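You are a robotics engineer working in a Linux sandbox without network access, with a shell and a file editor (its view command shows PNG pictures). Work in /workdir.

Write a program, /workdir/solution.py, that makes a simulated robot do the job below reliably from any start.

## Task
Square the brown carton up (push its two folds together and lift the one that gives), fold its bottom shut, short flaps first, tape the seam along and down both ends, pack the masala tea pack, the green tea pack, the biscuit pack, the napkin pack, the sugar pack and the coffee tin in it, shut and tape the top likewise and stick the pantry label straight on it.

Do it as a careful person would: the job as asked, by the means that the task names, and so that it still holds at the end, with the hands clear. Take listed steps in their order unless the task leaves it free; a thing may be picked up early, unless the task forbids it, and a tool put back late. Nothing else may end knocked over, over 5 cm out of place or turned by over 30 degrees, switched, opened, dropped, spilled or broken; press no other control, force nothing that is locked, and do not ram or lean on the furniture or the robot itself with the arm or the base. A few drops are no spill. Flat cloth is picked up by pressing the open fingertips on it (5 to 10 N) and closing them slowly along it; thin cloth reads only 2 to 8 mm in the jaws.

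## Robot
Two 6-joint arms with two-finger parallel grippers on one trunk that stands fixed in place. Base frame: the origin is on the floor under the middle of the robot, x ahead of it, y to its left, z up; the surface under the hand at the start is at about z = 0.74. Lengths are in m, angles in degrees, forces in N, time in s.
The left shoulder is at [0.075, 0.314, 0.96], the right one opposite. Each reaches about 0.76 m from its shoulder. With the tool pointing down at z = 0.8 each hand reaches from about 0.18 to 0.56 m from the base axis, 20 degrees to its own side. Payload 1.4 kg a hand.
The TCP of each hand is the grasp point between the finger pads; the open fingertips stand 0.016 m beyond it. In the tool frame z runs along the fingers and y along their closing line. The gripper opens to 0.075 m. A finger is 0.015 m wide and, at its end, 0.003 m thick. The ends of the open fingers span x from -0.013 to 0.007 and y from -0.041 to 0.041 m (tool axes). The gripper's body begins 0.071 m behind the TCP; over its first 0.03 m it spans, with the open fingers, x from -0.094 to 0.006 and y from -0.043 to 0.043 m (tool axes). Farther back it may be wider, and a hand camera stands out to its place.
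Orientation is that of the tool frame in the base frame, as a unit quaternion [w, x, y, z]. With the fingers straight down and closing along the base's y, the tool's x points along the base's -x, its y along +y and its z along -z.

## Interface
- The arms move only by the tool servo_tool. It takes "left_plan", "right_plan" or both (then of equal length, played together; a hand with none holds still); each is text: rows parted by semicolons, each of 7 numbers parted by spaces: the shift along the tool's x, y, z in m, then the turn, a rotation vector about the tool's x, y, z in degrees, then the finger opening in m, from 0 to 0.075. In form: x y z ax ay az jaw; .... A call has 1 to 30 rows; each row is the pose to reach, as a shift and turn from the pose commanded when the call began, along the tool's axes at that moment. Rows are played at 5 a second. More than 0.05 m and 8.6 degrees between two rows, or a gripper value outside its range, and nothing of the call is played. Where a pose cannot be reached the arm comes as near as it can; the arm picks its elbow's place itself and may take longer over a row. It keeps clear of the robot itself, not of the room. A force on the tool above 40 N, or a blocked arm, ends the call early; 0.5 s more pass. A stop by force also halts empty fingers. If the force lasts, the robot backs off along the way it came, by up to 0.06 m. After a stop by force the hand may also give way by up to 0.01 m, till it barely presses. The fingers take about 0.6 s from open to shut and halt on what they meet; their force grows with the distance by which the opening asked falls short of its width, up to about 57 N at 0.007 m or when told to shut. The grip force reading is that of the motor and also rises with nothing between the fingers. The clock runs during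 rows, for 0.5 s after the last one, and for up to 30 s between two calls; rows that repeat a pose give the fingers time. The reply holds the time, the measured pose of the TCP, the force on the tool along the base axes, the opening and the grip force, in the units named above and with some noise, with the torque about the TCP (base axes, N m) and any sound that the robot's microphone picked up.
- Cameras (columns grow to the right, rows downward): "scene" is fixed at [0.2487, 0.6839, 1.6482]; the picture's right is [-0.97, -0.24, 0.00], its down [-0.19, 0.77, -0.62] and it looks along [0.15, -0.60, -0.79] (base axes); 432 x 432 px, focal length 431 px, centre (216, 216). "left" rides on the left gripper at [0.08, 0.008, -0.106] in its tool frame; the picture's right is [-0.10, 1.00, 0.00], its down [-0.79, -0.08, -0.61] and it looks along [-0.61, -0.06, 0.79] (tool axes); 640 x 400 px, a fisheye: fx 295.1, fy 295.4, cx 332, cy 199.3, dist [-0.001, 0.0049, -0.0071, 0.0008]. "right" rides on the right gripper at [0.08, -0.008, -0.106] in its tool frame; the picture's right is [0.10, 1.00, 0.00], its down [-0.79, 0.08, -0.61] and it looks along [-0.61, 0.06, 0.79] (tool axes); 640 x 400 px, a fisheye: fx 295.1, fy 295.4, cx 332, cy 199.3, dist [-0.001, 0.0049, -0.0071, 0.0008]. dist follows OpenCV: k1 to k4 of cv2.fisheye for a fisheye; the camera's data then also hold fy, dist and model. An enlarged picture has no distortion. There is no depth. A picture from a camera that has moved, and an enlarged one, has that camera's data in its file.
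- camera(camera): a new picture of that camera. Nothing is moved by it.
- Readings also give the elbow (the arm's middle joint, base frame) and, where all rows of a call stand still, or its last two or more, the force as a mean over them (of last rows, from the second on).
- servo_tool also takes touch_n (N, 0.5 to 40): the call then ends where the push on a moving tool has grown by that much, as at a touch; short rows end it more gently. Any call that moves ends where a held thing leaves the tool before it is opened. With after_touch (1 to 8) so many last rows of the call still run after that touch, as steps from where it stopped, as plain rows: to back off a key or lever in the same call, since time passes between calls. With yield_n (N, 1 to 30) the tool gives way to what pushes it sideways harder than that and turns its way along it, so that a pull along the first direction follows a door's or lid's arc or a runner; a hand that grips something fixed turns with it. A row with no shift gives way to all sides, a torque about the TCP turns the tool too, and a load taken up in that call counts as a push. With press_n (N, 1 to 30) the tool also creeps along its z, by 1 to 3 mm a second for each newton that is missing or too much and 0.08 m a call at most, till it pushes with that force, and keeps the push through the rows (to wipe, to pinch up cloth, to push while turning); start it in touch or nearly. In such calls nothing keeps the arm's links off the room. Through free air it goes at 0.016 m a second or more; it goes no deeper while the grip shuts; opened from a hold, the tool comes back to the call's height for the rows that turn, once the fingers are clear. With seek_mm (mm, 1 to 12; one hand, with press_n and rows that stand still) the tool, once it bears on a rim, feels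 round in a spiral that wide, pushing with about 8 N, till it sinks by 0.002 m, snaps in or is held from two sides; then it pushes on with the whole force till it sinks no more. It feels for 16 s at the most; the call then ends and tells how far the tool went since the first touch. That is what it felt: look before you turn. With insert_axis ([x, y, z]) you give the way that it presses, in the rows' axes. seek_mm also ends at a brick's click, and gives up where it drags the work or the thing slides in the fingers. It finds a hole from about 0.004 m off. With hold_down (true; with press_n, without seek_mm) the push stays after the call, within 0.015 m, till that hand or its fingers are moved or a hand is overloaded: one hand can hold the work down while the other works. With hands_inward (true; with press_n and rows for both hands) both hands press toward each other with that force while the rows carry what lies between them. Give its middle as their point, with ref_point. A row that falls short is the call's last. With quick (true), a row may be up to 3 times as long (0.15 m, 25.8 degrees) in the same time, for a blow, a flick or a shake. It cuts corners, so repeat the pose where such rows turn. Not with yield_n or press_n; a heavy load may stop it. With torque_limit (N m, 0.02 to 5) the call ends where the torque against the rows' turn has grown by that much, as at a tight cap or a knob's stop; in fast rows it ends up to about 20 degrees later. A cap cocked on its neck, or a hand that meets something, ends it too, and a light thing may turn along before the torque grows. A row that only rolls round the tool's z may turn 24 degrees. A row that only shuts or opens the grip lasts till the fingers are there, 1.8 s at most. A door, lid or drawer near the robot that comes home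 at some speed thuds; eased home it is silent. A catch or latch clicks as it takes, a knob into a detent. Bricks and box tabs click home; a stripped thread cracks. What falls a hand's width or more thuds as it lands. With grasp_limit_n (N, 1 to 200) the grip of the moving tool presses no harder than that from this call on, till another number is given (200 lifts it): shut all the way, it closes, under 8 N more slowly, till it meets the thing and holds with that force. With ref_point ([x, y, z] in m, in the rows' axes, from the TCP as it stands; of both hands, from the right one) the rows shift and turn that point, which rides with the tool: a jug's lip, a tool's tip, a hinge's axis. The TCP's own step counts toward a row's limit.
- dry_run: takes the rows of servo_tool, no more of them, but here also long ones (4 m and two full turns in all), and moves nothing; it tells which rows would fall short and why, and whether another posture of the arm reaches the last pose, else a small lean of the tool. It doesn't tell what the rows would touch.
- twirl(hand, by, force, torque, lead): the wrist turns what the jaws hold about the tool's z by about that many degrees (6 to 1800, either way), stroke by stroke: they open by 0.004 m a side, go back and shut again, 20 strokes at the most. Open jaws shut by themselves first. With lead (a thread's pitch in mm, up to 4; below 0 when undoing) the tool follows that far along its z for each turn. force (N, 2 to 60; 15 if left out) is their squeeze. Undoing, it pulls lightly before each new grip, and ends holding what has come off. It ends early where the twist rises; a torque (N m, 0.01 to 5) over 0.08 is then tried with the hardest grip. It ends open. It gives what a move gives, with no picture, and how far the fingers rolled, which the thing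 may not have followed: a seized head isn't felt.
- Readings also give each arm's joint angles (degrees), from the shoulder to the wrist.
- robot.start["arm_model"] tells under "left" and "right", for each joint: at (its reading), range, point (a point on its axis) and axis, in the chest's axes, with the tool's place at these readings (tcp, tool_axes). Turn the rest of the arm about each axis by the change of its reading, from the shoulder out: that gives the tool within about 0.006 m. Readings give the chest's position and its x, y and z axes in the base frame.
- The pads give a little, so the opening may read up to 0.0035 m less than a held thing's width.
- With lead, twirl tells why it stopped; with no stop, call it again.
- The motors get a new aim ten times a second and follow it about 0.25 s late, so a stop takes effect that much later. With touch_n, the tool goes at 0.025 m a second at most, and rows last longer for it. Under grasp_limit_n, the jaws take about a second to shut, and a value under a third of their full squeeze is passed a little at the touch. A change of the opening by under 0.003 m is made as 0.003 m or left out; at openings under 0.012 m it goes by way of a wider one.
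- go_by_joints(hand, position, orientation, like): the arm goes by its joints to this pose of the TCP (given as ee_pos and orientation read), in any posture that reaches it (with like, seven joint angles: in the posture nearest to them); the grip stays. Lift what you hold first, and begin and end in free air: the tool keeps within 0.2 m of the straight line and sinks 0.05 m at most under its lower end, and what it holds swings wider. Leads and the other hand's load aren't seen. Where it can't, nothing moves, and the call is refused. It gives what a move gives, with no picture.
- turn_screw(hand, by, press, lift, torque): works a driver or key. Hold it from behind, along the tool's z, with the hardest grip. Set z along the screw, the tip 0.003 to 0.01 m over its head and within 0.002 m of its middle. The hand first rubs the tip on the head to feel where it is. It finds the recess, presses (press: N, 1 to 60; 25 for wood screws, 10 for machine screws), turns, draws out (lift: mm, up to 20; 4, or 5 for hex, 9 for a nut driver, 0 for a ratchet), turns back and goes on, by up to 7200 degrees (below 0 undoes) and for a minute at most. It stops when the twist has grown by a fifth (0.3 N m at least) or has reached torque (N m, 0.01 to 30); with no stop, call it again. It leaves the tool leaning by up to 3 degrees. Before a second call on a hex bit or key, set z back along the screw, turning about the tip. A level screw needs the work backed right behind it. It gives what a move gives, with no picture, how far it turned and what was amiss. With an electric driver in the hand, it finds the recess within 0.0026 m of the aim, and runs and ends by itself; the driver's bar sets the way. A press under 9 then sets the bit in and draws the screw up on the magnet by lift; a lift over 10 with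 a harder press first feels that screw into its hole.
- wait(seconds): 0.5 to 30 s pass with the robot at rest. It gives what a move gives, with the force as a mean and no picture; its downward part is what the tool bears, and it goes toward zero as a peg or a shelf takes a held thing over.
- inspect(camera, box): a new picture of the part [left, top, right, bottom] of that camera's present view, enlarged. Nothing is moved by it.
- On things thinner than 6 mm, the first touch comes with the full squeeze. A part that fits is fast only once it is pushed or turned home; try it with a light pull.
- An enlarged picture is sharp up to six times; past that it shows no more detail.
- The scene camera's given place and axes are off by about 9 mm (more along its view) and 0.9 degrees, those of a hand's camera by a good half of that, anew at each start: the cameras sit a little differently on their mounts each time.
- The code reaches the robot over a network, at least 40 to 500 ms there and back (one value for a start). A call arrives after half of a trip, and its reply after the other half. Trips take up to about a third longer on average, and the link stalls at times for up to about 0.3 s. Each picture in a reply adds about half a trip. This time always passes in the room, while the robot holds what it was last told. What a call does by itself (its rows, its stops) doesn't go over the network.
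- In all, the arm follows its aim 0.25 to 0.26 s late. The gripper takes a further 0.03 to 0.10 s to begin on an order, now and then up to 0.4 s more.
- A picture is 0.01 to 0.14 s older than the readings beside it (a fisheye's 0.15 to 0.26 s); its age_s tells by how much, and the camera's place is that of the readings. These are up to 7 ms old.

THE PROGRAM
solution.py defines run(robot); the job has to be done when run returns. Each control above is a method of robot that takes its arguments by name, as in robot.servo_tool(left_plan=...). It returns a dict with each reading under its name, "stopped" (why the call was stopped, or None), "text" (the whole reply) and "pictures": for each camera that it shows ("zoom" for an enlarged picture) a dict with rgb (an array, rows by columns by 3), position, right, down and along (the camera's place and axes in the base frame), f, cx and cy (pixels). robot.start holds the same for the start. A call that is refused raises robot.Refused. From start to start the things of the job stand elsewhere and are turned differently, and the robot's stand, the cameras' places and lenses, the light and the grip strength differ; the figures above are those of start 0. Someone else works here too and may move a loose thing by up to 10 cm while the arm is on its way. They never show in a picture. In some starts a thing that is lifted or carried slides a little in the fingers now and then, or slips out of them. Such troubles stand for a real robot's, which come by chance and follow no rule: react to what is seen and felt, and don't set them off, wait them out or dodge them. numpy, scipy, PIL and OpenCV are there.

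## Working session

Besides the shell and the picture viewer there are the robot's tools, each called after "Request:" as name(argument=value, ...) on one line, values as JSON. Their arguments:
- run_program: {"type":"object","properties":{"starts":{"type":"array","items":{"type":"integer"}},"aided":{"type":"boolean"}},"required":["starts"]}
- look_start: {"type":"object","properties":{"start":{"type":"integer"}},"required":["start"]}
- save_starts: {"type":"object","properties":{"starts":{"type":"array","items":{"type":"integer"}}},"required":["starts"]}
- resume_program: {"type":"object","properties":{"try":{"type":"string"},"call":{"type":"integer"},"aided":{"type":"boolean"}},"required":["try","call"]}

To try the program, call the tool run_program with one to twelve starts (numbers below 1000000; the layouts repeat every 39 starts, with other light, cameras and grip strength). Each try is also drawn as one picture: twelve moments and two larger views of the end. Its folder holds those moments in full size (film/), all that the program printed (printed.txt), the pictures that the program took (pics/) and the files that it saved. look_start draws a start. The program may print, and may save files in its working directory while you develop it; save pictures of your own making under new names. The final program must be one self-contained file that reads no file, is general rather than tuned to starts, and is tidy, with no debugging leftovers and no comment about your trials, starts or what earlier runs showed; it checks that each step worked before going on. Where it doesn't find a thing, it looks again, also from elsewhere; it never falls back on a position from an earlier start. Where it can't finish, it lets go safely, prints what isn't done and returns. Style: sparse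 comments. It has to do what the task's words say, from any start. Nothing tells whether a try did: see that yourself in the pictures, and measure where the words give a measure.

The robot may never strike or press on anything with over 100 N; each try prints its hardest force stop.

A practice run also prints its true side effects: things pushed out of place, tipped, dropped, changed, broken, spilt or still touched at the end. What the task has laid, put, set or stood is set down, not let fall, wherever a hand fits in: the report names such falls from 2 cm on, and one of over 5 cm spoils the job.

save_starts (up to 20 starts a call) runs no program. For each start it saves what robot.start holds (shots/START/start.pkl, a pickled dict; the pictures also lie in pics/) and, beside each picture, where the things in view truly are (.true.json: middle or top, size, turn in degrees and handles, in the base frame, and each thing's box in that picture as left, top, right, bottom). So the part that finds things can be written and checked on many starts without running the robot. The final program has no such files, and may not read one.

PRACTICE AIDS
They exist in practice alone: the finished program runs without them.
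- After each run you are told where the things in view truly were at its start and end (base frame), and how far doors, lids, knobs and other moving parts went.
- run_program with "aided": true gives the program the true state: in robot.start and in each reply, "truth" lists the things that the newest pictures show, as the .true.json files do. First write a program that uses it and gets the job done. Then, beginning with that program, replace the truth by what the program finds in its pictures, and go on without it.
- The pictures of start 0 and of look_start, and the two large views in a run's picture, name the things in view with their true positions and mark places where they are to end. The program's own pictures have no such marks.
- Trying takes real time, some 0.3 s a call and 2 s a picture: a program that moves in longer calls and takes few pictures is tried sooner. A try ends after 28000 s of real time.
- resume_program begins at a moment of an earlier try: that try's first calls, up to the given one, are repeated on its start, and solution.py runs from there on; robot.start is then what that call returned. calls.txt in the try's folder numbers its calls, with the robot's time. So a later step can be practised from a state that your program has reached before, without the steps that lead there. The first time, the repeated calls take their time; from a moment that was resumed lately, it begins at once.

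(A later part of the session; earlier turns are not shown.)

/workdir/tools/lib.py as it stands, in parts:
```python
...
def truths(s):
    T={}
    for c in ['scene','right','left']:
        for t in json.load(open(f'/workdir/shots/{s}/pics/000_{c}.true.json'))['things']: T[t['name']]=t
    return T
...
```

View /tmp/m.png

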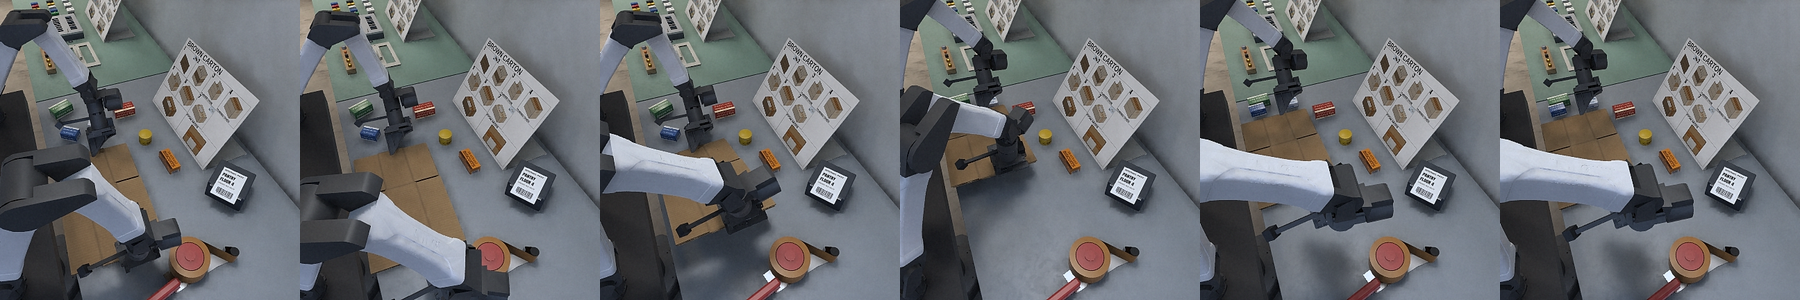

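```bash
cd /workdir; ls; cat src/a_base.py src/b_motion.py src/c_view.py
```

```text
__pycache__
exp
mk.sh
pics
runs
shots
solution.py
src
start0
tools
import math

import cv2
import numpy as np
from scipy.optimize import least_squares
from scipy.spatial.transform import Rotation

TABLE = 0.74
OPEN = 0.075
HANDS = ('left', 'right')
X, Y, Z = np.eye(3)


def vec(*a):
    return np.array(a, float)


def unit(v):
    return np.asarray(v, float) / np.linalg.norm(v)


def rot(axis, degrees):
    return Rotation.from_rotvec(unit(axis) * math.radians(degrees)).as_matrix()


def rotvec(R):
    return Rotation.from_matrix(R).as_rotvec()


def from_rotvec(w):
    return Rotation.from_rotvec(w).as_matrix()


def angle(Ra, Rb):
    return math.degrees(np.linalg.norm(rotvec(Ra.T @ Rb)))


def frame(z, x=None, y=None):
    """Axes with the given z and, as nearly as possible, the given x or y."""
    z = unit(z)
    y = unit(np.cross(z, x)) if y is None else unit(y - z * (z @ y))
    return np.column_stack([np.cross(y, z), y, z])


def wrap(a, period=360.0):
    return (a + period / 2) % period - period / 2


class Pose:
    def __init__(self, p, R=None):
        self.p = np.array(p, float)
        self.R = np.eye(3) if R is None else np.array(R, float)

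    def __matmul__(self, other):
        if isinstance(other, Pose):
            return Pose(self.p + self.R @ other.p, self.R @ other.R)
        return np.asarray(other, float) @ self.R.T + self.p

    def inv(self):
        return Pose(-self.R.T @ self.p, self.R.T)

    def shifted(self, d):
        return Pose(self.p + d, self.R)

    def toward(self, other, t):
        return Pose(self.p + t * (other.p - self.p), self.R @ from_rotvec(t * rotvec(self.R.T @ other.R)))

    def __repr__(self):
        return f'{np.round(self.p, 4).tolist()} x{np.round(self.R[:, 0], 2).tolist()} z{np.round(self.R[:, 2], 2).tolist()}'


class Arm:
    """Closed-form inverse kinematics, with the lengths taken from the robot's own arm model."""
    USED = [0, 1, 3, 4, 5, 6]
    STIFFNESS = vec(80, 80, 80, 10, 10, 10)

    def __init__(self, model, chest):
        q = np.array(model['at'], float)[self.USED]
        self.lo, self.hi = np.array(model['range'], float)[self.USED].T
        p = np.array(model['point'], float)[self.USED] + chest
        a = np.array([unit(model['axis'][i]) for i in self.USED])
        tool = Pose(np.array(model['tcp']) + chest, frame(model['tool_axes'][2], x=model['tool_axes'][0]))
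        wrist = p[4] + a[4] * ((p[5] - p[4]) @ a[4])
        self.side = -np.sign(a[0][2])
        self.base = vec(p[0][0], p[0][1], p[1][2])
        self.offset = np.linalg.norm(p[1] - self.base)
        self.upper, self.fore, self.link = (np.linalg.norm(d) for d in (p[2] - p[1], p[3] - p[2], wrist - p[3]))
        self.wrist = tool.inv() @ wrist
        self.crook = q[1] + q[2] - math.degrees(math.acos((p[3] - p[2])[2] / self.fore))

    def solve(self, pose):
        """Joint angles for a pose and their least distance from the limits (below 0: out of reach)."""
        w = pose @ self.wrist - self.base
        heading = math.atan2(w[1], w[0])
        c, s = math.cos(heading), math.sin(heading)
        x, _, z = (pose.R.T @ np.array([[c, -s, 0], [s, c, 0], [0, 0, 1]]))
        pitch = math.atan2(z[0], z[2]) % (2 * math.pi)
        yaw = math.asin(max(-1.0, min(1.0, z[1])))
        b = vec(-math.cos(pitch), 0, math.sin(pitch))
        roll = math.atan2(np.cross(x, -b) @ z, -x @ b)
        r = math.hypot(w[0], w[1]) - self.offset - self.link * math.sin(pitch)
        h = w[2] - self.link * math.cos(pitch)
        k = (r * r + h * h - self.upper ** 2 - self.fore ** 2) / (2 * self.upper * self.fore)
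        bend = math.acos(max(-1.0, min(1.0, k)))
        lift = math.atan2(r, h) - math.atan2(self.fore * math.sin(bend), self.upper + self.fore * math.cos(bend))
        q = np.degrees([-self.side * heading, lift, bend, pitch - lift - bend, self.side * yaw, self.side * roll])
        q += (0, 0, self.crook, -self.crook, 90, 0)
        return q, min((q - self.lo).min(), (self.hi - q).min(), 150 * (0.985 - k))

    def margin(self, *poses):
        return min(self.solve(p)[1] for p in poses)

    def forward(self, q):
        """The tool's pose and the Jacobian (6 x 6, per radian, about the TCP)."""
        heading, lift, bend, wrist, yaw, roll = np.radians(q - (0, 0, self.crook, -self.crook, 90, 0))
        heading, yaw, roll = -self.side * heading, self.side * yaw, self.side * roll
        r, n = vec(math.cos(heading), math.sin(heading), 0), vec(-math.sin(heading), math.cos(heading), 0)
        points = [self.base, self.base + self.offset * r]
        for pitch, length in ((lift, self.upper), (lift + bend, self.fore), (lift + bend + wrist, self.link)):
            a = math.sin(pitch) * r + math.cos(pitch) * Z
            points.append(points[-1] + length * a)
        b = np.cross(a, n)
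        z = math.cos(yaw) * a + math.sin(yaw) * n
        R = frame(z, x=math.sin(roll) * np.cross(z, b) - math.cos(roll) * b)
        pose = Pose(points[-1] - R @ self.wrist, R)
        axes = np.array([-self.side * Z, n, n, n, self.side * b, -self.side * z])
        return pose, np.vstack([np.cross(axes, pose.p - np.array(points + points[-1:])).T, axes.T])

    def braced(self, pose, loads):
        """The command under which the soft joints rest at this pose with these (point, force) loads on the hand."""
        q = self.solve(pose)[0]
        reached, J = self.forward(q)
        torque = sum(J.T @ np.r_[f, np.cross(p - pose.p, f)] for p, f in loads)
        return self.forward(q - np.degrees(torque / self.STIFFNESS))[0] @ reached.inv() @ pose


class Rig:
    """Both arms: keeps the commanded poses and turns waypoints into rows."""

    def __init__(self, robot):
        self.robot = robot
        self.last, self.ended = robot.start, None
        chest = np.array(robot.start['chest position'])
        self.arm = {h: Arm(robot.start['arm_model'][h], chest) for h in HANDS}
        self.cmd = {h: self.pose(h) for h in HANDS}
        self.jaw = {h: min(OPEN, self.width(h)) for h in HANDS}

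    def pose(self, hand):
        w, x, y, z = self.last[hand + '_orientation']
        return Pose(self.last[hand + '_ee_pos'], Rotation.from_quat([x, y, z, w]).as_matrix())

    def joints(self, hand):
        return np.array(self.last[hand + '_joint angles'], float)[Arm.USED]

    def width(self, hand):
        return self.last[hand + '_gripper_width']

    def force(self, hand):
        return np.array(self.last[hand + '_wrist_force'])

    def move(self, left=None, right=None, speed=0.15, spin=40.0, **options):
        """Each hand gets a list of waypoints: a pose, an opening, or (pose, opening). Both lists are played in step."""
        plans = {h: p if isinstance(p, list) else [p] for h, p in (('left', left), ('right', right)) if p is not None}
        rows = {h: [] for h in plans}
        at = {h: (self.cmd[h], self.jaw[h]) for h in plans}
        for k in range(max(len(p) for p in plans.values())):
            goal, n = {}, 1
            for h, plan in plans.items():
                w = plan[k] if k < len(plan) else None
                goal[h] = at[h] if w is None else w if isinstance(w, tuple) else (w, at[h][1]) if isinstance(w, Pose) else (at[h][0], w)
                n = max(n, np.linalg.norm(goal[h][0].p - at[h][0].p) / (0.2 * min(speed, 0.24)),
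                        angle(goal[h][0].R, at[h][0].R) / (0.2 * min(spin, 42.0)))
            n = math.ceil(n - 1e-6)
            for h in plans:
                (a, ja), (b, jb) = at[h], goal[h]
                rows[h] += [(a.toward(b, i / n), ja + (jb - ja) * i / n) for i in range(1, n + 1)]
            at = goal
        total = len(next(iter(rows.values())))
        size = math.ceil(total / math.ceil(total / 30))
        for first in range(0, total, size):
            if self.play({h: r[first:first + size] for h, r in rows.items()}, **options):
                break
        return self.ended

    def play(self, rows, **options):
        for h, part in rows.items():
            back = self.cmd[h].inv()
            steps = [(back @ pose, jaw) for pose, jaw in part]
            options[h + '_plan'] = '; '.join(
                ' '.join(f'{v:.5f}' for v in (*s.p, *np.degrees(rotvec(s.R)), min(max(jaw, 0), OPEN))) for s, jaw in steps)
        self.last = self.robot.servo_tool(**options)
        self.ended = self.last['stopped'] or next((f'{k}: {v}' for k, v in self.last.items() if 'out of reach' in k), None)
        for h, part in rows.items():
            self.cmd[h], self.jaw[h] = part[-1]
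            if self.ended:
                self.cmd[h] = self.pose(h)
        return self.ended

    def look(self, camera):
        return self.robot.camera(camera=camera)['pictures'][camera]


class View:
    """A picture and the camera that took it."""

    def __init__(self, picture):
        self.rgb = np.ascontiguousarray(picture['rgb'][..., :3])
        self.pose = Pose(picture['position'], frame(picture['along'], x=picture['right']))
        self.f = vec(picture['f'], picture.get('fy', picture['f']))
        self.c = vec(picture['cx'], picture['cy'])
        self.k = np.array(picture['dist'], float) if picture.get('model') == 'fisheye' else None

    def bend(self, t):
        s = t * t
        return t * (1 + s * (self.k[0] + s * (self.k[1] + s * (self.k[2] + s * self.k[3]))))

    def project(self, points, pose=None):
        pose = pose or self.pose
        v = (np.asarray(points, float) - pose.p) @ pose.R
        if self.k is None:
            return v[..., :2] / np.maximum(v[..., 2:], 1e-3) * self.f + self.c
        r = np.linalg.norm(v[..., :2], axis=-1, keepdims=True) + 1e-12
        return v[..., :2] / r * self.bend(np.minimum(np.arctan2(r, v[..., 2:]), 1.5)) * self.f + self.c

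    def rays(self, pixels):
        m = (np.asarray(pixels, float) - self.c) / self.f
        if self.k is None:
            v = np.concatenate([m, np.ones_like(m[..., :1])], -1)
            return v / np.linalg.norm(v, axis=-1, keepdims=True) @ self.pose.R.T
        r = np.linalg.norm(m, axis=-1, keepdims=True) + 1e-12
        t = r.copy()
        for _ in range(6):
            t += r - self.bend(t)
        return np.concatenate([m / r * np.sin(t), np.cos(t)], -1) @ self.pose.R.T

    def on_level(self, pixels, z):
        d = self.rays(pixels)
        return self.pose.p + d * ((z - self.pose.p[2]) / np.minimum(d[..., 2:], -1e-3))

    def sample(self, points, image=None):
        px = self.project(points).astype(np.float32)
        return cv2.remap(self.rgb if image is None else image, px[..., 0], px[..., 1], cv2.INTER_LINEAR)
```

```bash
cd /workdir; cat exp/dev.py; cat exp/e2.py; cat tools/lib.py tools/last.sh tools/out.sh tools/mont.py
```

```text
import pickle, os
def show(g, tag='', hands=HANDS):
    for h in hands:
        p = g.pose(h); c = g.cmd[h]
        print(f"{tag} t={g.last['clock']} {h[0]} at {np.round(p.p,3).tolist()} off {np.round((p.p-c.p)*1000).astype(int).tolist()} {np.round(np.degrees(rotvec(p.R@c.R.T)),1).tolist()} F {np.round(g.force(h)).astype(int).tolist()} w {g.width(h)} q {np.round(g.joints(h)).astype(int).tolist()}", (g.ended or '')[:60])
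def truth(r):
    t = r.get('truth') or []
    if isinstance(t, dict): t = t.get('things', t)
    return {x['name']: x for x in t}
def down(yaw=0, tilt=0, az=0):
    return rot(np.cross(rot(Z,az)@X, Z), tilt) @ rot(Z, yaw) @ frame(-Z, x=-X)

def extra(r):
    return [l for l in r['text'].split('\n') if not any(l.startswith(k) for k in ('clock','left_','right_','chest','left joints','right joints'))]
SEEN={}
def state(g, cam=None, tag=''):
    r = g.robot.camera(camera=cam) if cam else g.last
    T = truth(r); SEEN.update(T)
    c = T.get('brown carton')
    s = f"{tag} C {c['centre']} yaw {c['yaw']} tilt {c['tilt']}" if c else tag
    for n,t in sorted(T.items()):
        if 'now' in t and 'carton' in n: s += ' ' + ''.join(w[0] for w in n.split()[2:]) + f"={t['now']:.0f}"
    print(s)
    return T
def keep(g, name, **kw):
    pickle.dump(dict(cmd={h:(g.cmd[h].p,g.cmd[h].R) for h in HANDS}, jaw=g.jaw, clock=g.last['clock'], **kw), open(f'/workdir/exp/{name}.pkl','wb'))
def gun_truth(T):
    t=T['red tape gun']; R=rot(Z,t['yaw'])
    return Pose(np.array(t['centre'])+R@vec(0.037,0.0095,0),R)
def gun_grip(alpha,flip,x=-0.115,z=-0.002):
    a=math.radians(alpha)
    return Pose([x,-0.027,z],frame(vec(math.sin(a),0,-math.cos(a)),y=Y*flip))
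def gstate(g,cam='scene',tag=''):
    r=g.robot.camera(camera=cam); t=truth(r).get('red tape gun')
    if t: print(tag,'gun',t['centre'],t['yaw'],t['tilt'],t['handles'],'in tool',np.round(g.pose('right').inv()@np.array([t['centre'],t['handles'][0]]),3).tolist())
    else: print(tag,'gun unseen')
    return truth(r)
def zoom(g,cam,point,half,V=None):
    V = V or (View(g.robot.start['pictures'][cam]) if cam=='scene' and cam in g.robot.start['pictures'] else View(g.look(cam)))
    c=V.project(point); r=max(half*V.f[0]/np.linalg.norm(point-V.pose.p),20); H,W=V.rgb.shape[:2]
    r=min(r,H/2-1); c=np.clip(c,r,[W-r-1,H-r-1])
    return g.robot.inspect(camera=cam,box=[int(c[0]-r),int(c[1]-r),int(c[0]+r),int(c[1]+r)])
def gun_full(g,T):
    t=T['red tape gun']; c,h=np.array(t['centre']),np.array(t['handles'][0])
    gy=g.pose('right').R[:,1]
    d=c-h
    gy=gy*np.sign(gy@d) if abs(gy@d)>0.006 else gy
    e=unit(d); n=unit(gy-e*(e@gy)); a=math.atan2(0.0175,0.093)
    gx=e*math.cos(a)-n*math.sin(a); gy=e*math.sin(a)+n*math.cos(a)
    R=np.column_stack([gx,gy,np.cross(gx,gy)])
    return Pose(c+R@vec(0.037,0.0095,0),R)
def inhand(g,tag='',cam=None):
    T=truth(g.robot.camera(camera=cam) if cam else g.last)
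    if 'red tape gun' not in T: print(tag,'unseen'); return
    G=gun_full(g,T); P=G.inv()@g.pose('right')
    print(tag,'tcp in gun',np.round(P.p,3).tolist(),'alpha',round(math.degrees(math.atan2(P.R[0,2],-P.R[2,2])),1),'skew',round(math.degrees(math.asin(P.R[0,1])),1),'roller',np.round(G@vec(0.1045,-0.058,0),3).tolist(), 'gripF',g.last['right_grasp_force'])
    return P
ROLLER=vec(0.1045,-0.058,0)
def gun_at(roller,t,beta):
    b=math.radians(beta)
    gx=-math.cos(b)*Z-math.sin(b)*t; gy=-math.cos(b)*t+math.sin(b)*Z
    R=np.column_stack([gx,gy,np.cross(gx,gy)])
    return Pose(roller-R@ROLLER,R)
def gun_cmd(g,G,grip,push=0*Z):
    return g.arm['right'].braced(G@grip,[(G@vec(-0.01,-0.015,0),-4.2*Z),(G@ROLLER,-push)])
import glob
def readlog(f):
    out=[]
    with open(f,'rb') as h:
        while True:
            try: out.append(pickle.load(h))
            except EOFError: return out
def _plain(v):
    if isinstance(v,Pose): return ('POSE',v.p,v.R)
    if isinstance(v,dict): return {k:_plain(x) for k,x in v.items()}
    return v
def _rich(v):
    if isinstance(v,tuple) and len(v)==3 and isinstance(v[0],str) and v[0]=='POSE': return Pose(v[1],v[2])
    if isinstance(v,dict): return {k:_rich(x) for k,x in v.items()}
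    return v
_Rig=Rig
class Rig(_Rig):
    def __init__(self,robot):
        super().__init__(robot)
        self.mem={}
        s=robot.start
        if s.get('clock'):
            for f in sorted(glob.glob('/workdir/runs/*/log.pkl'),reverse=True):
                hit=[e for e in readlog(f) if abs(e[1]['clock']-s['clock'])<0.15 and np.allclose(e[1]['right_ee_pos']+e[1]['left_ee_pos'],s['right_ee_pos']+s['left_ee_pos'],atol=0.002)]
                if hit:
                    e=hit[0]; self.cmd={h:Pose(*e[0][h]) for h in HANDS}
                    self.jaw=e[3] if len(e)>3 else {h:(0 if s[h+'_grasp_force']>10 else s[h+'_gripper_width']) for h in HANDS}
                    self.mem=_rich(e[4]) if len(e)>4 else {}
                    break
            else: raise RuntimeError('no state to resume from')
    def play(self,*a,**k):
        r=super().play(*a,**k)
        with open('log.pkl','ab') as f: pickle.dump((dict((h,(self.cmd[h].p,self.cmd[h].R)) for h in HANDS),{k:v for k,v in self.last.items() if k!='pictures'},k,self.jaw,_plain(self.mem)),f)
        return r

def take_gun(g,G,yaw=62,alpha=25):
    P = G@gun_grip(0,1,z=-0.009)
    g.move(right=[(P.shifted(0.08*Z),0.06),P,P,0.0,0.0,0.0])
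    G2 = Pose(G.p+vec(-0.03,0,0),rot(Z,yaw))
    P2 = G2@gun_grip(0,1,z=-0.009)
    g.move(right=[P.shifted(0.03*Z),P2.shifted(0.03*Z),P2,0.06,0.06,P2.shifted(0.08*Z)],speed=0.08)
    up=P2.shifted(0.08*Z)
    G2=gun_truth(gstate(g,'right'))
    Q=G2@gun_grip(alpha,-1,x=-0.095,z=-0.011)
    g.move(right=[Pose(up.p,rot(Z,-90)@up.R),Q.shifted(0.06*Z),Q,Q])
    g.move(right=[0.0,0.0,0.0]); inhand(g,'  grip','right')
    g.move(right=[Q.shifted(0.15*Z)]*2,speed=0.08)
    return inhand(g,'  lift')
def run(robot):
    g = Rig(robot)
    T = truth(robot.start)
    def where(T):
        c = T['brown carton']
        return Pose([*c['centre'][:2], TABLE], rot(Z, c['yaw']+90))
    C = where(T)
    def tip(y,z,tilt,F=0,lift=0):
        R = C.R @ rot(X, tilt) @ down()
        P = Pose(C @ vec(0,y,z) - 0.016*R[:,2], R)
        s = 1 if tilt<0 else -1
        return g.arm['left' if tilt<0 else 'right'].braced(P,[(C@vec(0,y,z),s*F*C.R@vec(0,math.cos(lift),-math.sin(lift)))])
    W=0.05
    g.move(left=(tip(0.14,0.10,-25),0), right=(tip(-0.315,0.10,6),0))
    g.move(left=tip(0.14,0.001,-25), right=tip(-0.315,0.001,6), speed=0.08)
    g.move(left=tip(0.125,0.001,-25,6), right=tip(-0.30,0.001,6,6), speed=0.04)
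    show(g,'push'); state(g,'scene')
    for k in (8,12,16,20):
        g.move(left=tip(0.125,0.001,-25,k,0.1), right=tip(-0.297,0.045,6,k,0.1), speed=0.04)
        show(g,'sq'); T=state(g)
        if T['brown carton left wall']['now']>8: break
    def arc(a,F):
        ca,sa = math.cos(math.radians(a)), math.sin(math.radians(a))
        return tip(-0.133-0.17*ca,0.17*sa-0.006,6+a/4,F,math.radians(a*0.38))
    for a in (40,60,80):
        g.move(left=tip(0.125,0.001,-25-a/4,3), right=arc(a,3), speed=0.08)
        show(g,str(a)); state(g)
    g.move(right=[arc(60,0),arc(40,0),arc(20,0),tip(-0.33,0.08,30)], speed=0.1)
    T=state(g,'scene'); C=where(T); a0=T['brown carton left wall']['now']
    def fork(a,dy,F,back=0):
        ca,sa = math.cos(math.radians(a)), math.sin(math.radians(a))
        fold=vec(0,-0.125+dy-0.17*ca,0.17*sa+0.004)
        tau=min(50,90-a/2); R=C.R @ rot(X, tau) @ down()
        depth=min(0.025,W/2/math.tan(math.radians(a/2)))
        P=Pose(C@fold+(depth-0.016-back)*R[:,2],R)
        d=unit(C.R@vec(0,0.125+dy-fold[1],-fold[2]))
        if a>85: d=unit(C.R@vec(0,0.4,-1))
        return g.arm['right'].braced(P,[(C@fold,-F*d)])
    g.move(right=[(fork(a0+4,0,0,0.05),W),fork(a0+4,0,0)],speed=0.08); state(g)
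    for a in (30,55,80,95):
        g.move(left=tip(0.125-0.0005*a,0.001,-25-min(a,80)/3,3), right=fork(a,-0.0005*a,4 if a<85 else 10), speed=0.08)
        show(g,str(a)); state(g)
    state(g,'scene')
    g.move(left=tip(0.22,0.1,-45)); state(g)
    for a in (110,130,150):
        g.move(right=fork(a,-0.0475,10), speed=0.08)
        show(g,str(a),['right']); state(g)
    state(g,'scene')
    g.move(right=[fork(a,-0.0475,1) for a in (130,110,90)], speed=0.08); state(g)
    g.move(right=g.cmd['right'].shifted(vec(0,-0.06,0.05)), speed=0.08)
    state(g,'scene')
    robot.wait(seconds=10)
    state(g,'scene')
import glob,json,sys,pickle,os
from PIL import Image
src=''.join(open(f).read() for f in sorted(glob.glob('/workdir/src/*.py')))+open('/workdir/exp/dev.py').read()
exec(compile(src,'lib','exec'))
def load(png):
    d=json.load(open(png[:-4]+'.json')); d['rgb']=np.array(Image.open(png).convert('RGB')); return View(d)
def save(a,f='/tmp/m.png'): Image.fromarray(np.asarray(a,np.uint8)).save(f)
def lastrun(): return sorted(glob.glob('/workdir/runs/*'))[-1]
def truths(s):
    T={}
    for c in ['scene','right','left']:
        for t in json.load(open(f'/workdir/shots/{s}/pics/000_{c}.true.json'))['things']: T[t['name']]=t
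    return T
def start(s): return pickle.load(open(f'/workdir/shots/{s}/start.pkl','rb'))
S0=start(0)
ARM={h:Arm(S0['arm_model'][h],np.array(S0['chest position'])) for h in HANDS}
#!/bin/bash
# last.sh cols width [skip] : montage of the pictures of the newest run
d=$(ls -d /workdir/runs/* | sort | tail -1)
python3 /workdir/tools/mont.py /tmp/m.png $1 $2 $(ls $d/pics/*.png | grep -v /000_ | tail -n +${3:-1} | head -n ${4:-99})
#!/bin/bash
d=$(ls -d /workdir/runs/* | sort | tail -1); cut -c1-${1:-170} $d/printed.txt
import sys
from PIL import Image
# usage: mont.py out cols width files...
out=sys.argv[1]; cols=int(sys.argv[2]); w=int(sys.argv[3]); fs=sys.argv[4:]
ims=[Image.open(f).convert('RGB') for f in fs]
ims=[i.resize((w,int(i.height*w/i.width)),Image.LANCZOS) for i in ims]
h=max(i.height for i in ims); rows=(len(ims)+cols-1)//cols
M=Image.new('RGB',(cols*w,rows*h))
for k,i in enumerate(ims): M.paste(i,((k%cols)*w,(k//cols)*h))
M.save(out)
```

View /workdir/start0/pics/000_scene.png

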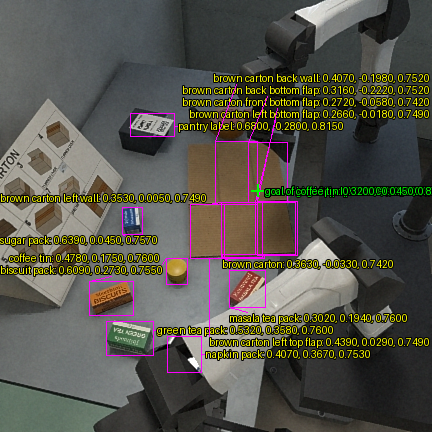

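```bash
cd /workdir; python3 - <<'E'
exec(open('tools/lib.py').read())
for n,t in truths(3).items():
    print(n,{k:v for k,v in t.items() if k not in('name','box')})
E
ls runs; cat runs/006_start3/printed.txt | cut -c1-200 | head -40; ls runs/006_start3 runs/006_start3/pics
```

```text
brown carton {'centre': [0.328, -0.017, 0.742], 'size': [0.25, 0.101, 0.004], 'yaw': -93.0, 'tilt': 0, 'foot_top_z': [0.74, 0.743]}
masala tea pack {'centre': [0.52, 0.28, 0.76], 'size': [0.085, 0.046, 0.04], 'yaw': -1.0, 'tilt': 0, 'foot_top_z': [0.74, 0.78]}
brown carton inside {'top': [0.284, -0.015, 0.828], 'size': [0.238, 0.158], 'yaw': -93.0}
green tea pack {'centre': [0.282, 0.382, 0.76], 'size': [0.085, 0.046, 0.04], 'yaw': -158.0, 'tilt': 0, 'foot_top_z': [0.74, 0.78]}
biscuit pack {'centre': [0.581, -0.032, 0.755], 'size': [0.09, 0.04, 0.03], 'yaw': -87.0, 'tilt': 0, 'foot_top_z': [0.74, 0.77]}
napkin pack {'centre': [0.407, 0.249, 0.753], 'size': [0.088, 0.05, 0.026], 'yaw': 154.0, 'tilt': 0, 'foot_top_z': [0.74, 0.766]}
sugar pack {'centre': [0.286, 0.231, 0.757], 'size': [0.062, 0.042, 0.034], 'yaw': 143.0, 'tilt': 0, 'foot_top_z': [0.74, 0.774]}
coffee tin {'centre': [0.544, 0.103, 0.76], 'size': [0.05, 0.05, 0.041], 'yaw': 125.0, 'tilt': 0, 'foot_top_z': [0.74, 0.781]}
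pantry label {'centre': [0.687, -0.228, 0.815], 'size': [0.076, 0.114, 0.0], 'yaw': -55.0, 'tilt': 0, 'foot_top_z': [0.814, 0.816]}
brown carton front bottom flap {'centre': [0.235, -0.013, 0.742], 'handles': [[0.202, 0.029, 0.742]], 'moves': 'turns', 'axis': [0.05, 1.0, 0.0], 'pivot': [0.278, -0.015, 0.742], 'now': 0.0, 'shut_open': [90.0, 0.0]}
brown carton left bottom flap {'centre': [0.24, 0.027, 0.749], 'handles': [[0.204, 0.001, 0.75]], 'moves': 'turns', 'axis': [-0.05, -1.0, 0.03], 'pivot': [0.283, 0.025, 0.749], 'now': 0.0, 'shut_open': [90.0, 0.0]}
brown carton left wall {'centre': [0.33, 0.023, 0.749], 'moves': 'turns', 'axis': [-1.0, 0.05, 0.0], 'pivot': [0.326, -0.062, 0.75], 'now': 2.0, 'shut_open': [90.0, 0.0]}
brown carton back bottom flap {'centre': [0.227, -0.183, 0.752], 'handles': [[0.19, -0.222, 0.752]], 'moves': 'turns', 'axis': [-0.05, -1.0, 0.0], 'pivot': [0.27, -0.185, 0.752], 'now': 0.0, 'shut_open': [90.0, 0.0]}
brown carton back wall {'centre': [0.321, -0.187, 0.752], 'moves': 'turns', 'axis': [-1.0, 0.05, 0.0], 'pivot': [0.315, -0.312, 0.75], 'now': 178.0, 'shut_open': [90.0, 0.0]}
brown carton left top flap {'centre': [0.42, 0.019, 0.749], 'handles': [[0.455, 0.017, 0.749]], 'moves': 'turns', 'axis': [0.05, 1.0, -0.03], 'pivot': [0.377, 0.021, 0.749], 'now': 0.0, 'shut_open': [90.0, 0.0]}
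brown carton front top flap {'centre': [0.422, -0.021, 0.742], 'handles': [[0.457, -0.023, 0.742]], 'moves': 'turns', 'axis': [-0.05, -1.0, 0.0], 'pivot': [0.379, -0.02, 0.742], 'now': 0.0, 'shut_open': [90.0, 0.0]}
003_start3
004_start26
005_start3
006_start3
007_start3
008_start3
009_start3
010_start3
011_start3
012_start3
013_start3
014_start3
015_start3
above t=3.0 l at [0.336, 0.129, 0.857] off [1, 0, 2] [0.4, -0.5, 0.3] F [-3, 0, 1] w 0.0 q [18, 20, 114, 39, 66, 16] 
above t=3.0 r at [0.308, -0.333, 0.856] off [-3, 0, 1] [-0.6, 0.1, 0.2] F [-3, 1, 0] w 0.0 q [-20, 18, 117, 52, 67, -19] 
 C [0.328, -0.017, 0.742] yaw -93.0 tilt 0 bw=178 lbf=0 ltf=0 lw=2 rbf=-0 rtf=-0 rw=2
down t=5.3 l at [0.337, 0.131, 0.759] off [1, 1, 3] [0.5, -0.4, 0.4] F [-1, 0, 1] w 0.0 q [18, 34, 120, 19, 66, 16] 
down t=5.3 r at [0.312, -0.335, 0.758] off [1, -1, 2] [-0.6, -0.1, 0.2] F [-1, 0, 2] w 0.0 q [-20, 33, 122, 32, 67, -19] 
push t=8.0 l at [0.334, 0.113, 0.757] off [-1, 2, 1] [0.3, -0.0, 0.2] F [-1, 0, 0] w 0.0 q [20, 35, 119, 18, 67, 19] 
push t=8.0 r at [0.313, -0.315, 0.756] off [1, -1, 0] [-0.7, -0.2, 0.3] F [2, -2, -2] w 0.0 q [-21, 37, 121, 34, 58, -22] 
 C [0.328, -0.015, 0.742] yaw -92.0 tilt 0 bw=178 ftf=0 lbf=0 ltf=0 lw=2 rbf=-0 rw=2
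10 t=10.1 l at [0.335, 0.116, 0.756] off [0, 3, 0] [1.3, -0.1, 0.3] F [0, 0, 0] w 0.0 q [19, 36, 120, 17, 64, 18] 
10 t=10.1 r at [0.315, -0.313, 0.777] off [2, -5, -4] [-1.0, -0.6, 0.0] F [2, -1, -2] w 0.0 q [-20, 33, 121, 37, 58, -21] 
 C [0.329, -0.014, 0.748] yaw -92.0 tilt 3 bw=178 ftf=0 lbf=0 ltf=0 lw=2 rbf=-0 rw=2
25 t=12.3 l at [0.335, 0.119, 0.755] off [0, 6, -1] [1.9, 0.2, 0.5] F [2, 3, 4] w 0.0 q [16, 36, 121, 15, 60, 16] 
25 t=12.3 r at [0.317, -0.306, 0.815] off [4, -10, -6] [-1.9, -1.4, -0.1] F [0, -3, -1] w 0.0 q [-19, 25, 121, 42, 58, -18] 
 C [0.33, -0.009, 0.759] yaw -92.0 tilt 8 bw=178 ftf=0 lbf=0 ltf=0 lw=2 rbf=-0 rw=2
45 t=14.6 l at [0.335, 0.127, 0.753] off [0, 12, -1] [2.9, 0.3, 0.8] F [-1, 5, 4] w 0.0 q [13, 38, 122, 12, 54, 13] 
45 t=14.6 r at [0.327, -0.289, 0.858] off [12, -25, -9] [-5.6, -3.5, -0.3] F [0, -9, 0] w 0.0 q [-14, 17, 119, 46, 60, -12] 
 C [0.334, 0.0, 0.772] yaw -91.0 tilt 14 bw=178 ftf=-0 lbf=0 ltf=0 lw=2 rbf=-0 rw=2
70 t=17.1 l at [0.336, 0.136, 0.751] off [1, 20, -2] [4.3, 0.8, 1.9] F [-2, 9, 7] w 0.0 q [10, 39, 123, 12, 50, 12] 
70 t=17.1 r at [0.342, -0.261, 0.891] off [24, -56, -13] [-14.5, -6.3, -0.9] F [2, -12, 2] w 0.0 q [-4, 9, 117, 47, 69, -1] 
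 C [0.334, 0.005, 0.747] yaw -91.0 tilt 2 bbf=0 bw=125 lbf=0 ltf=0 lw=55 rbf=-0 rw=55
90 t=19.4 l at [0.336, 0.135, 0.751] off [1, 19, -3] [4.0, 0.5, 1.8] F [-2, 6, 3] w 0.0 q [10, 39, 123, 11, 50, 12] 
90 t=19.4 r at [0.32, -0.159, 0.908] off [0, -8, -5] [-2.0, 0.3, -0.4] F [1, -2, 0] w 0.0 q [9, 9, 118, 45, 58, 15] 
 C [0.331, 0.005, 0.768] yaw -92.0 tilt 12 bw=117 lbf=0 ltf=0 lw=63 rbf=-0 rtf=-0 rw=63
105 t=21.6 l at [0.337, 0.134, 0.751] off [2, 17, -2] [3.8, 0.2, 1.5] F [-1, 8, 4] w 0.0 q [10, 40, 123, 11, 49, 12] 
105 t=21.6 r at [0.32, -0.119, 0.906] off [-3, -10, -1] [-1.7, 0.4, -0.5] F [-1, -3, 1] w 0.0 q [16, 10, 118, 40, 59, 23] 
 C [0.331, 0.007, 0.785] yaw -93.0 tilt 19 bw=106 lbf=0 ltf=0 lw=74 rbf=-0 rtf=0 rw=74
 C [0.33, -0.017, 0.742] yaw -92.0 tilt 0 bbf=0 bw=166 fbf=0 lbf=0 ltf=0 lw=14 rw=14
 C [0.33, -0.017, 0.742] yaw -92.0 tilt 0 bbf=0 bw=166 fbf=0 lbf=0 ltf=0 lw=14 rw=14
runs/006_start3:
calls.txt
film
film.png
pics
printed.txt
solution.py

runs/006_start3/pics:
000_left.json
000_left.png
000_right.json
000_right.png
000_scene.json
000_scene.png
004_left.json
004_left.png
005_right.json
005_right.png
007_scene.json
007_scene.png
009_scene.json
009_scene.png
011_scene.json
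011_scene.png
013_scene.json
013_scene.png
015_scene.json
015_scene.png
017_scene.json
017_scene.png
019_scene.json
019_scene.png
021_scene.json
021_scene.png
024_scene.json
024_scene.png
```

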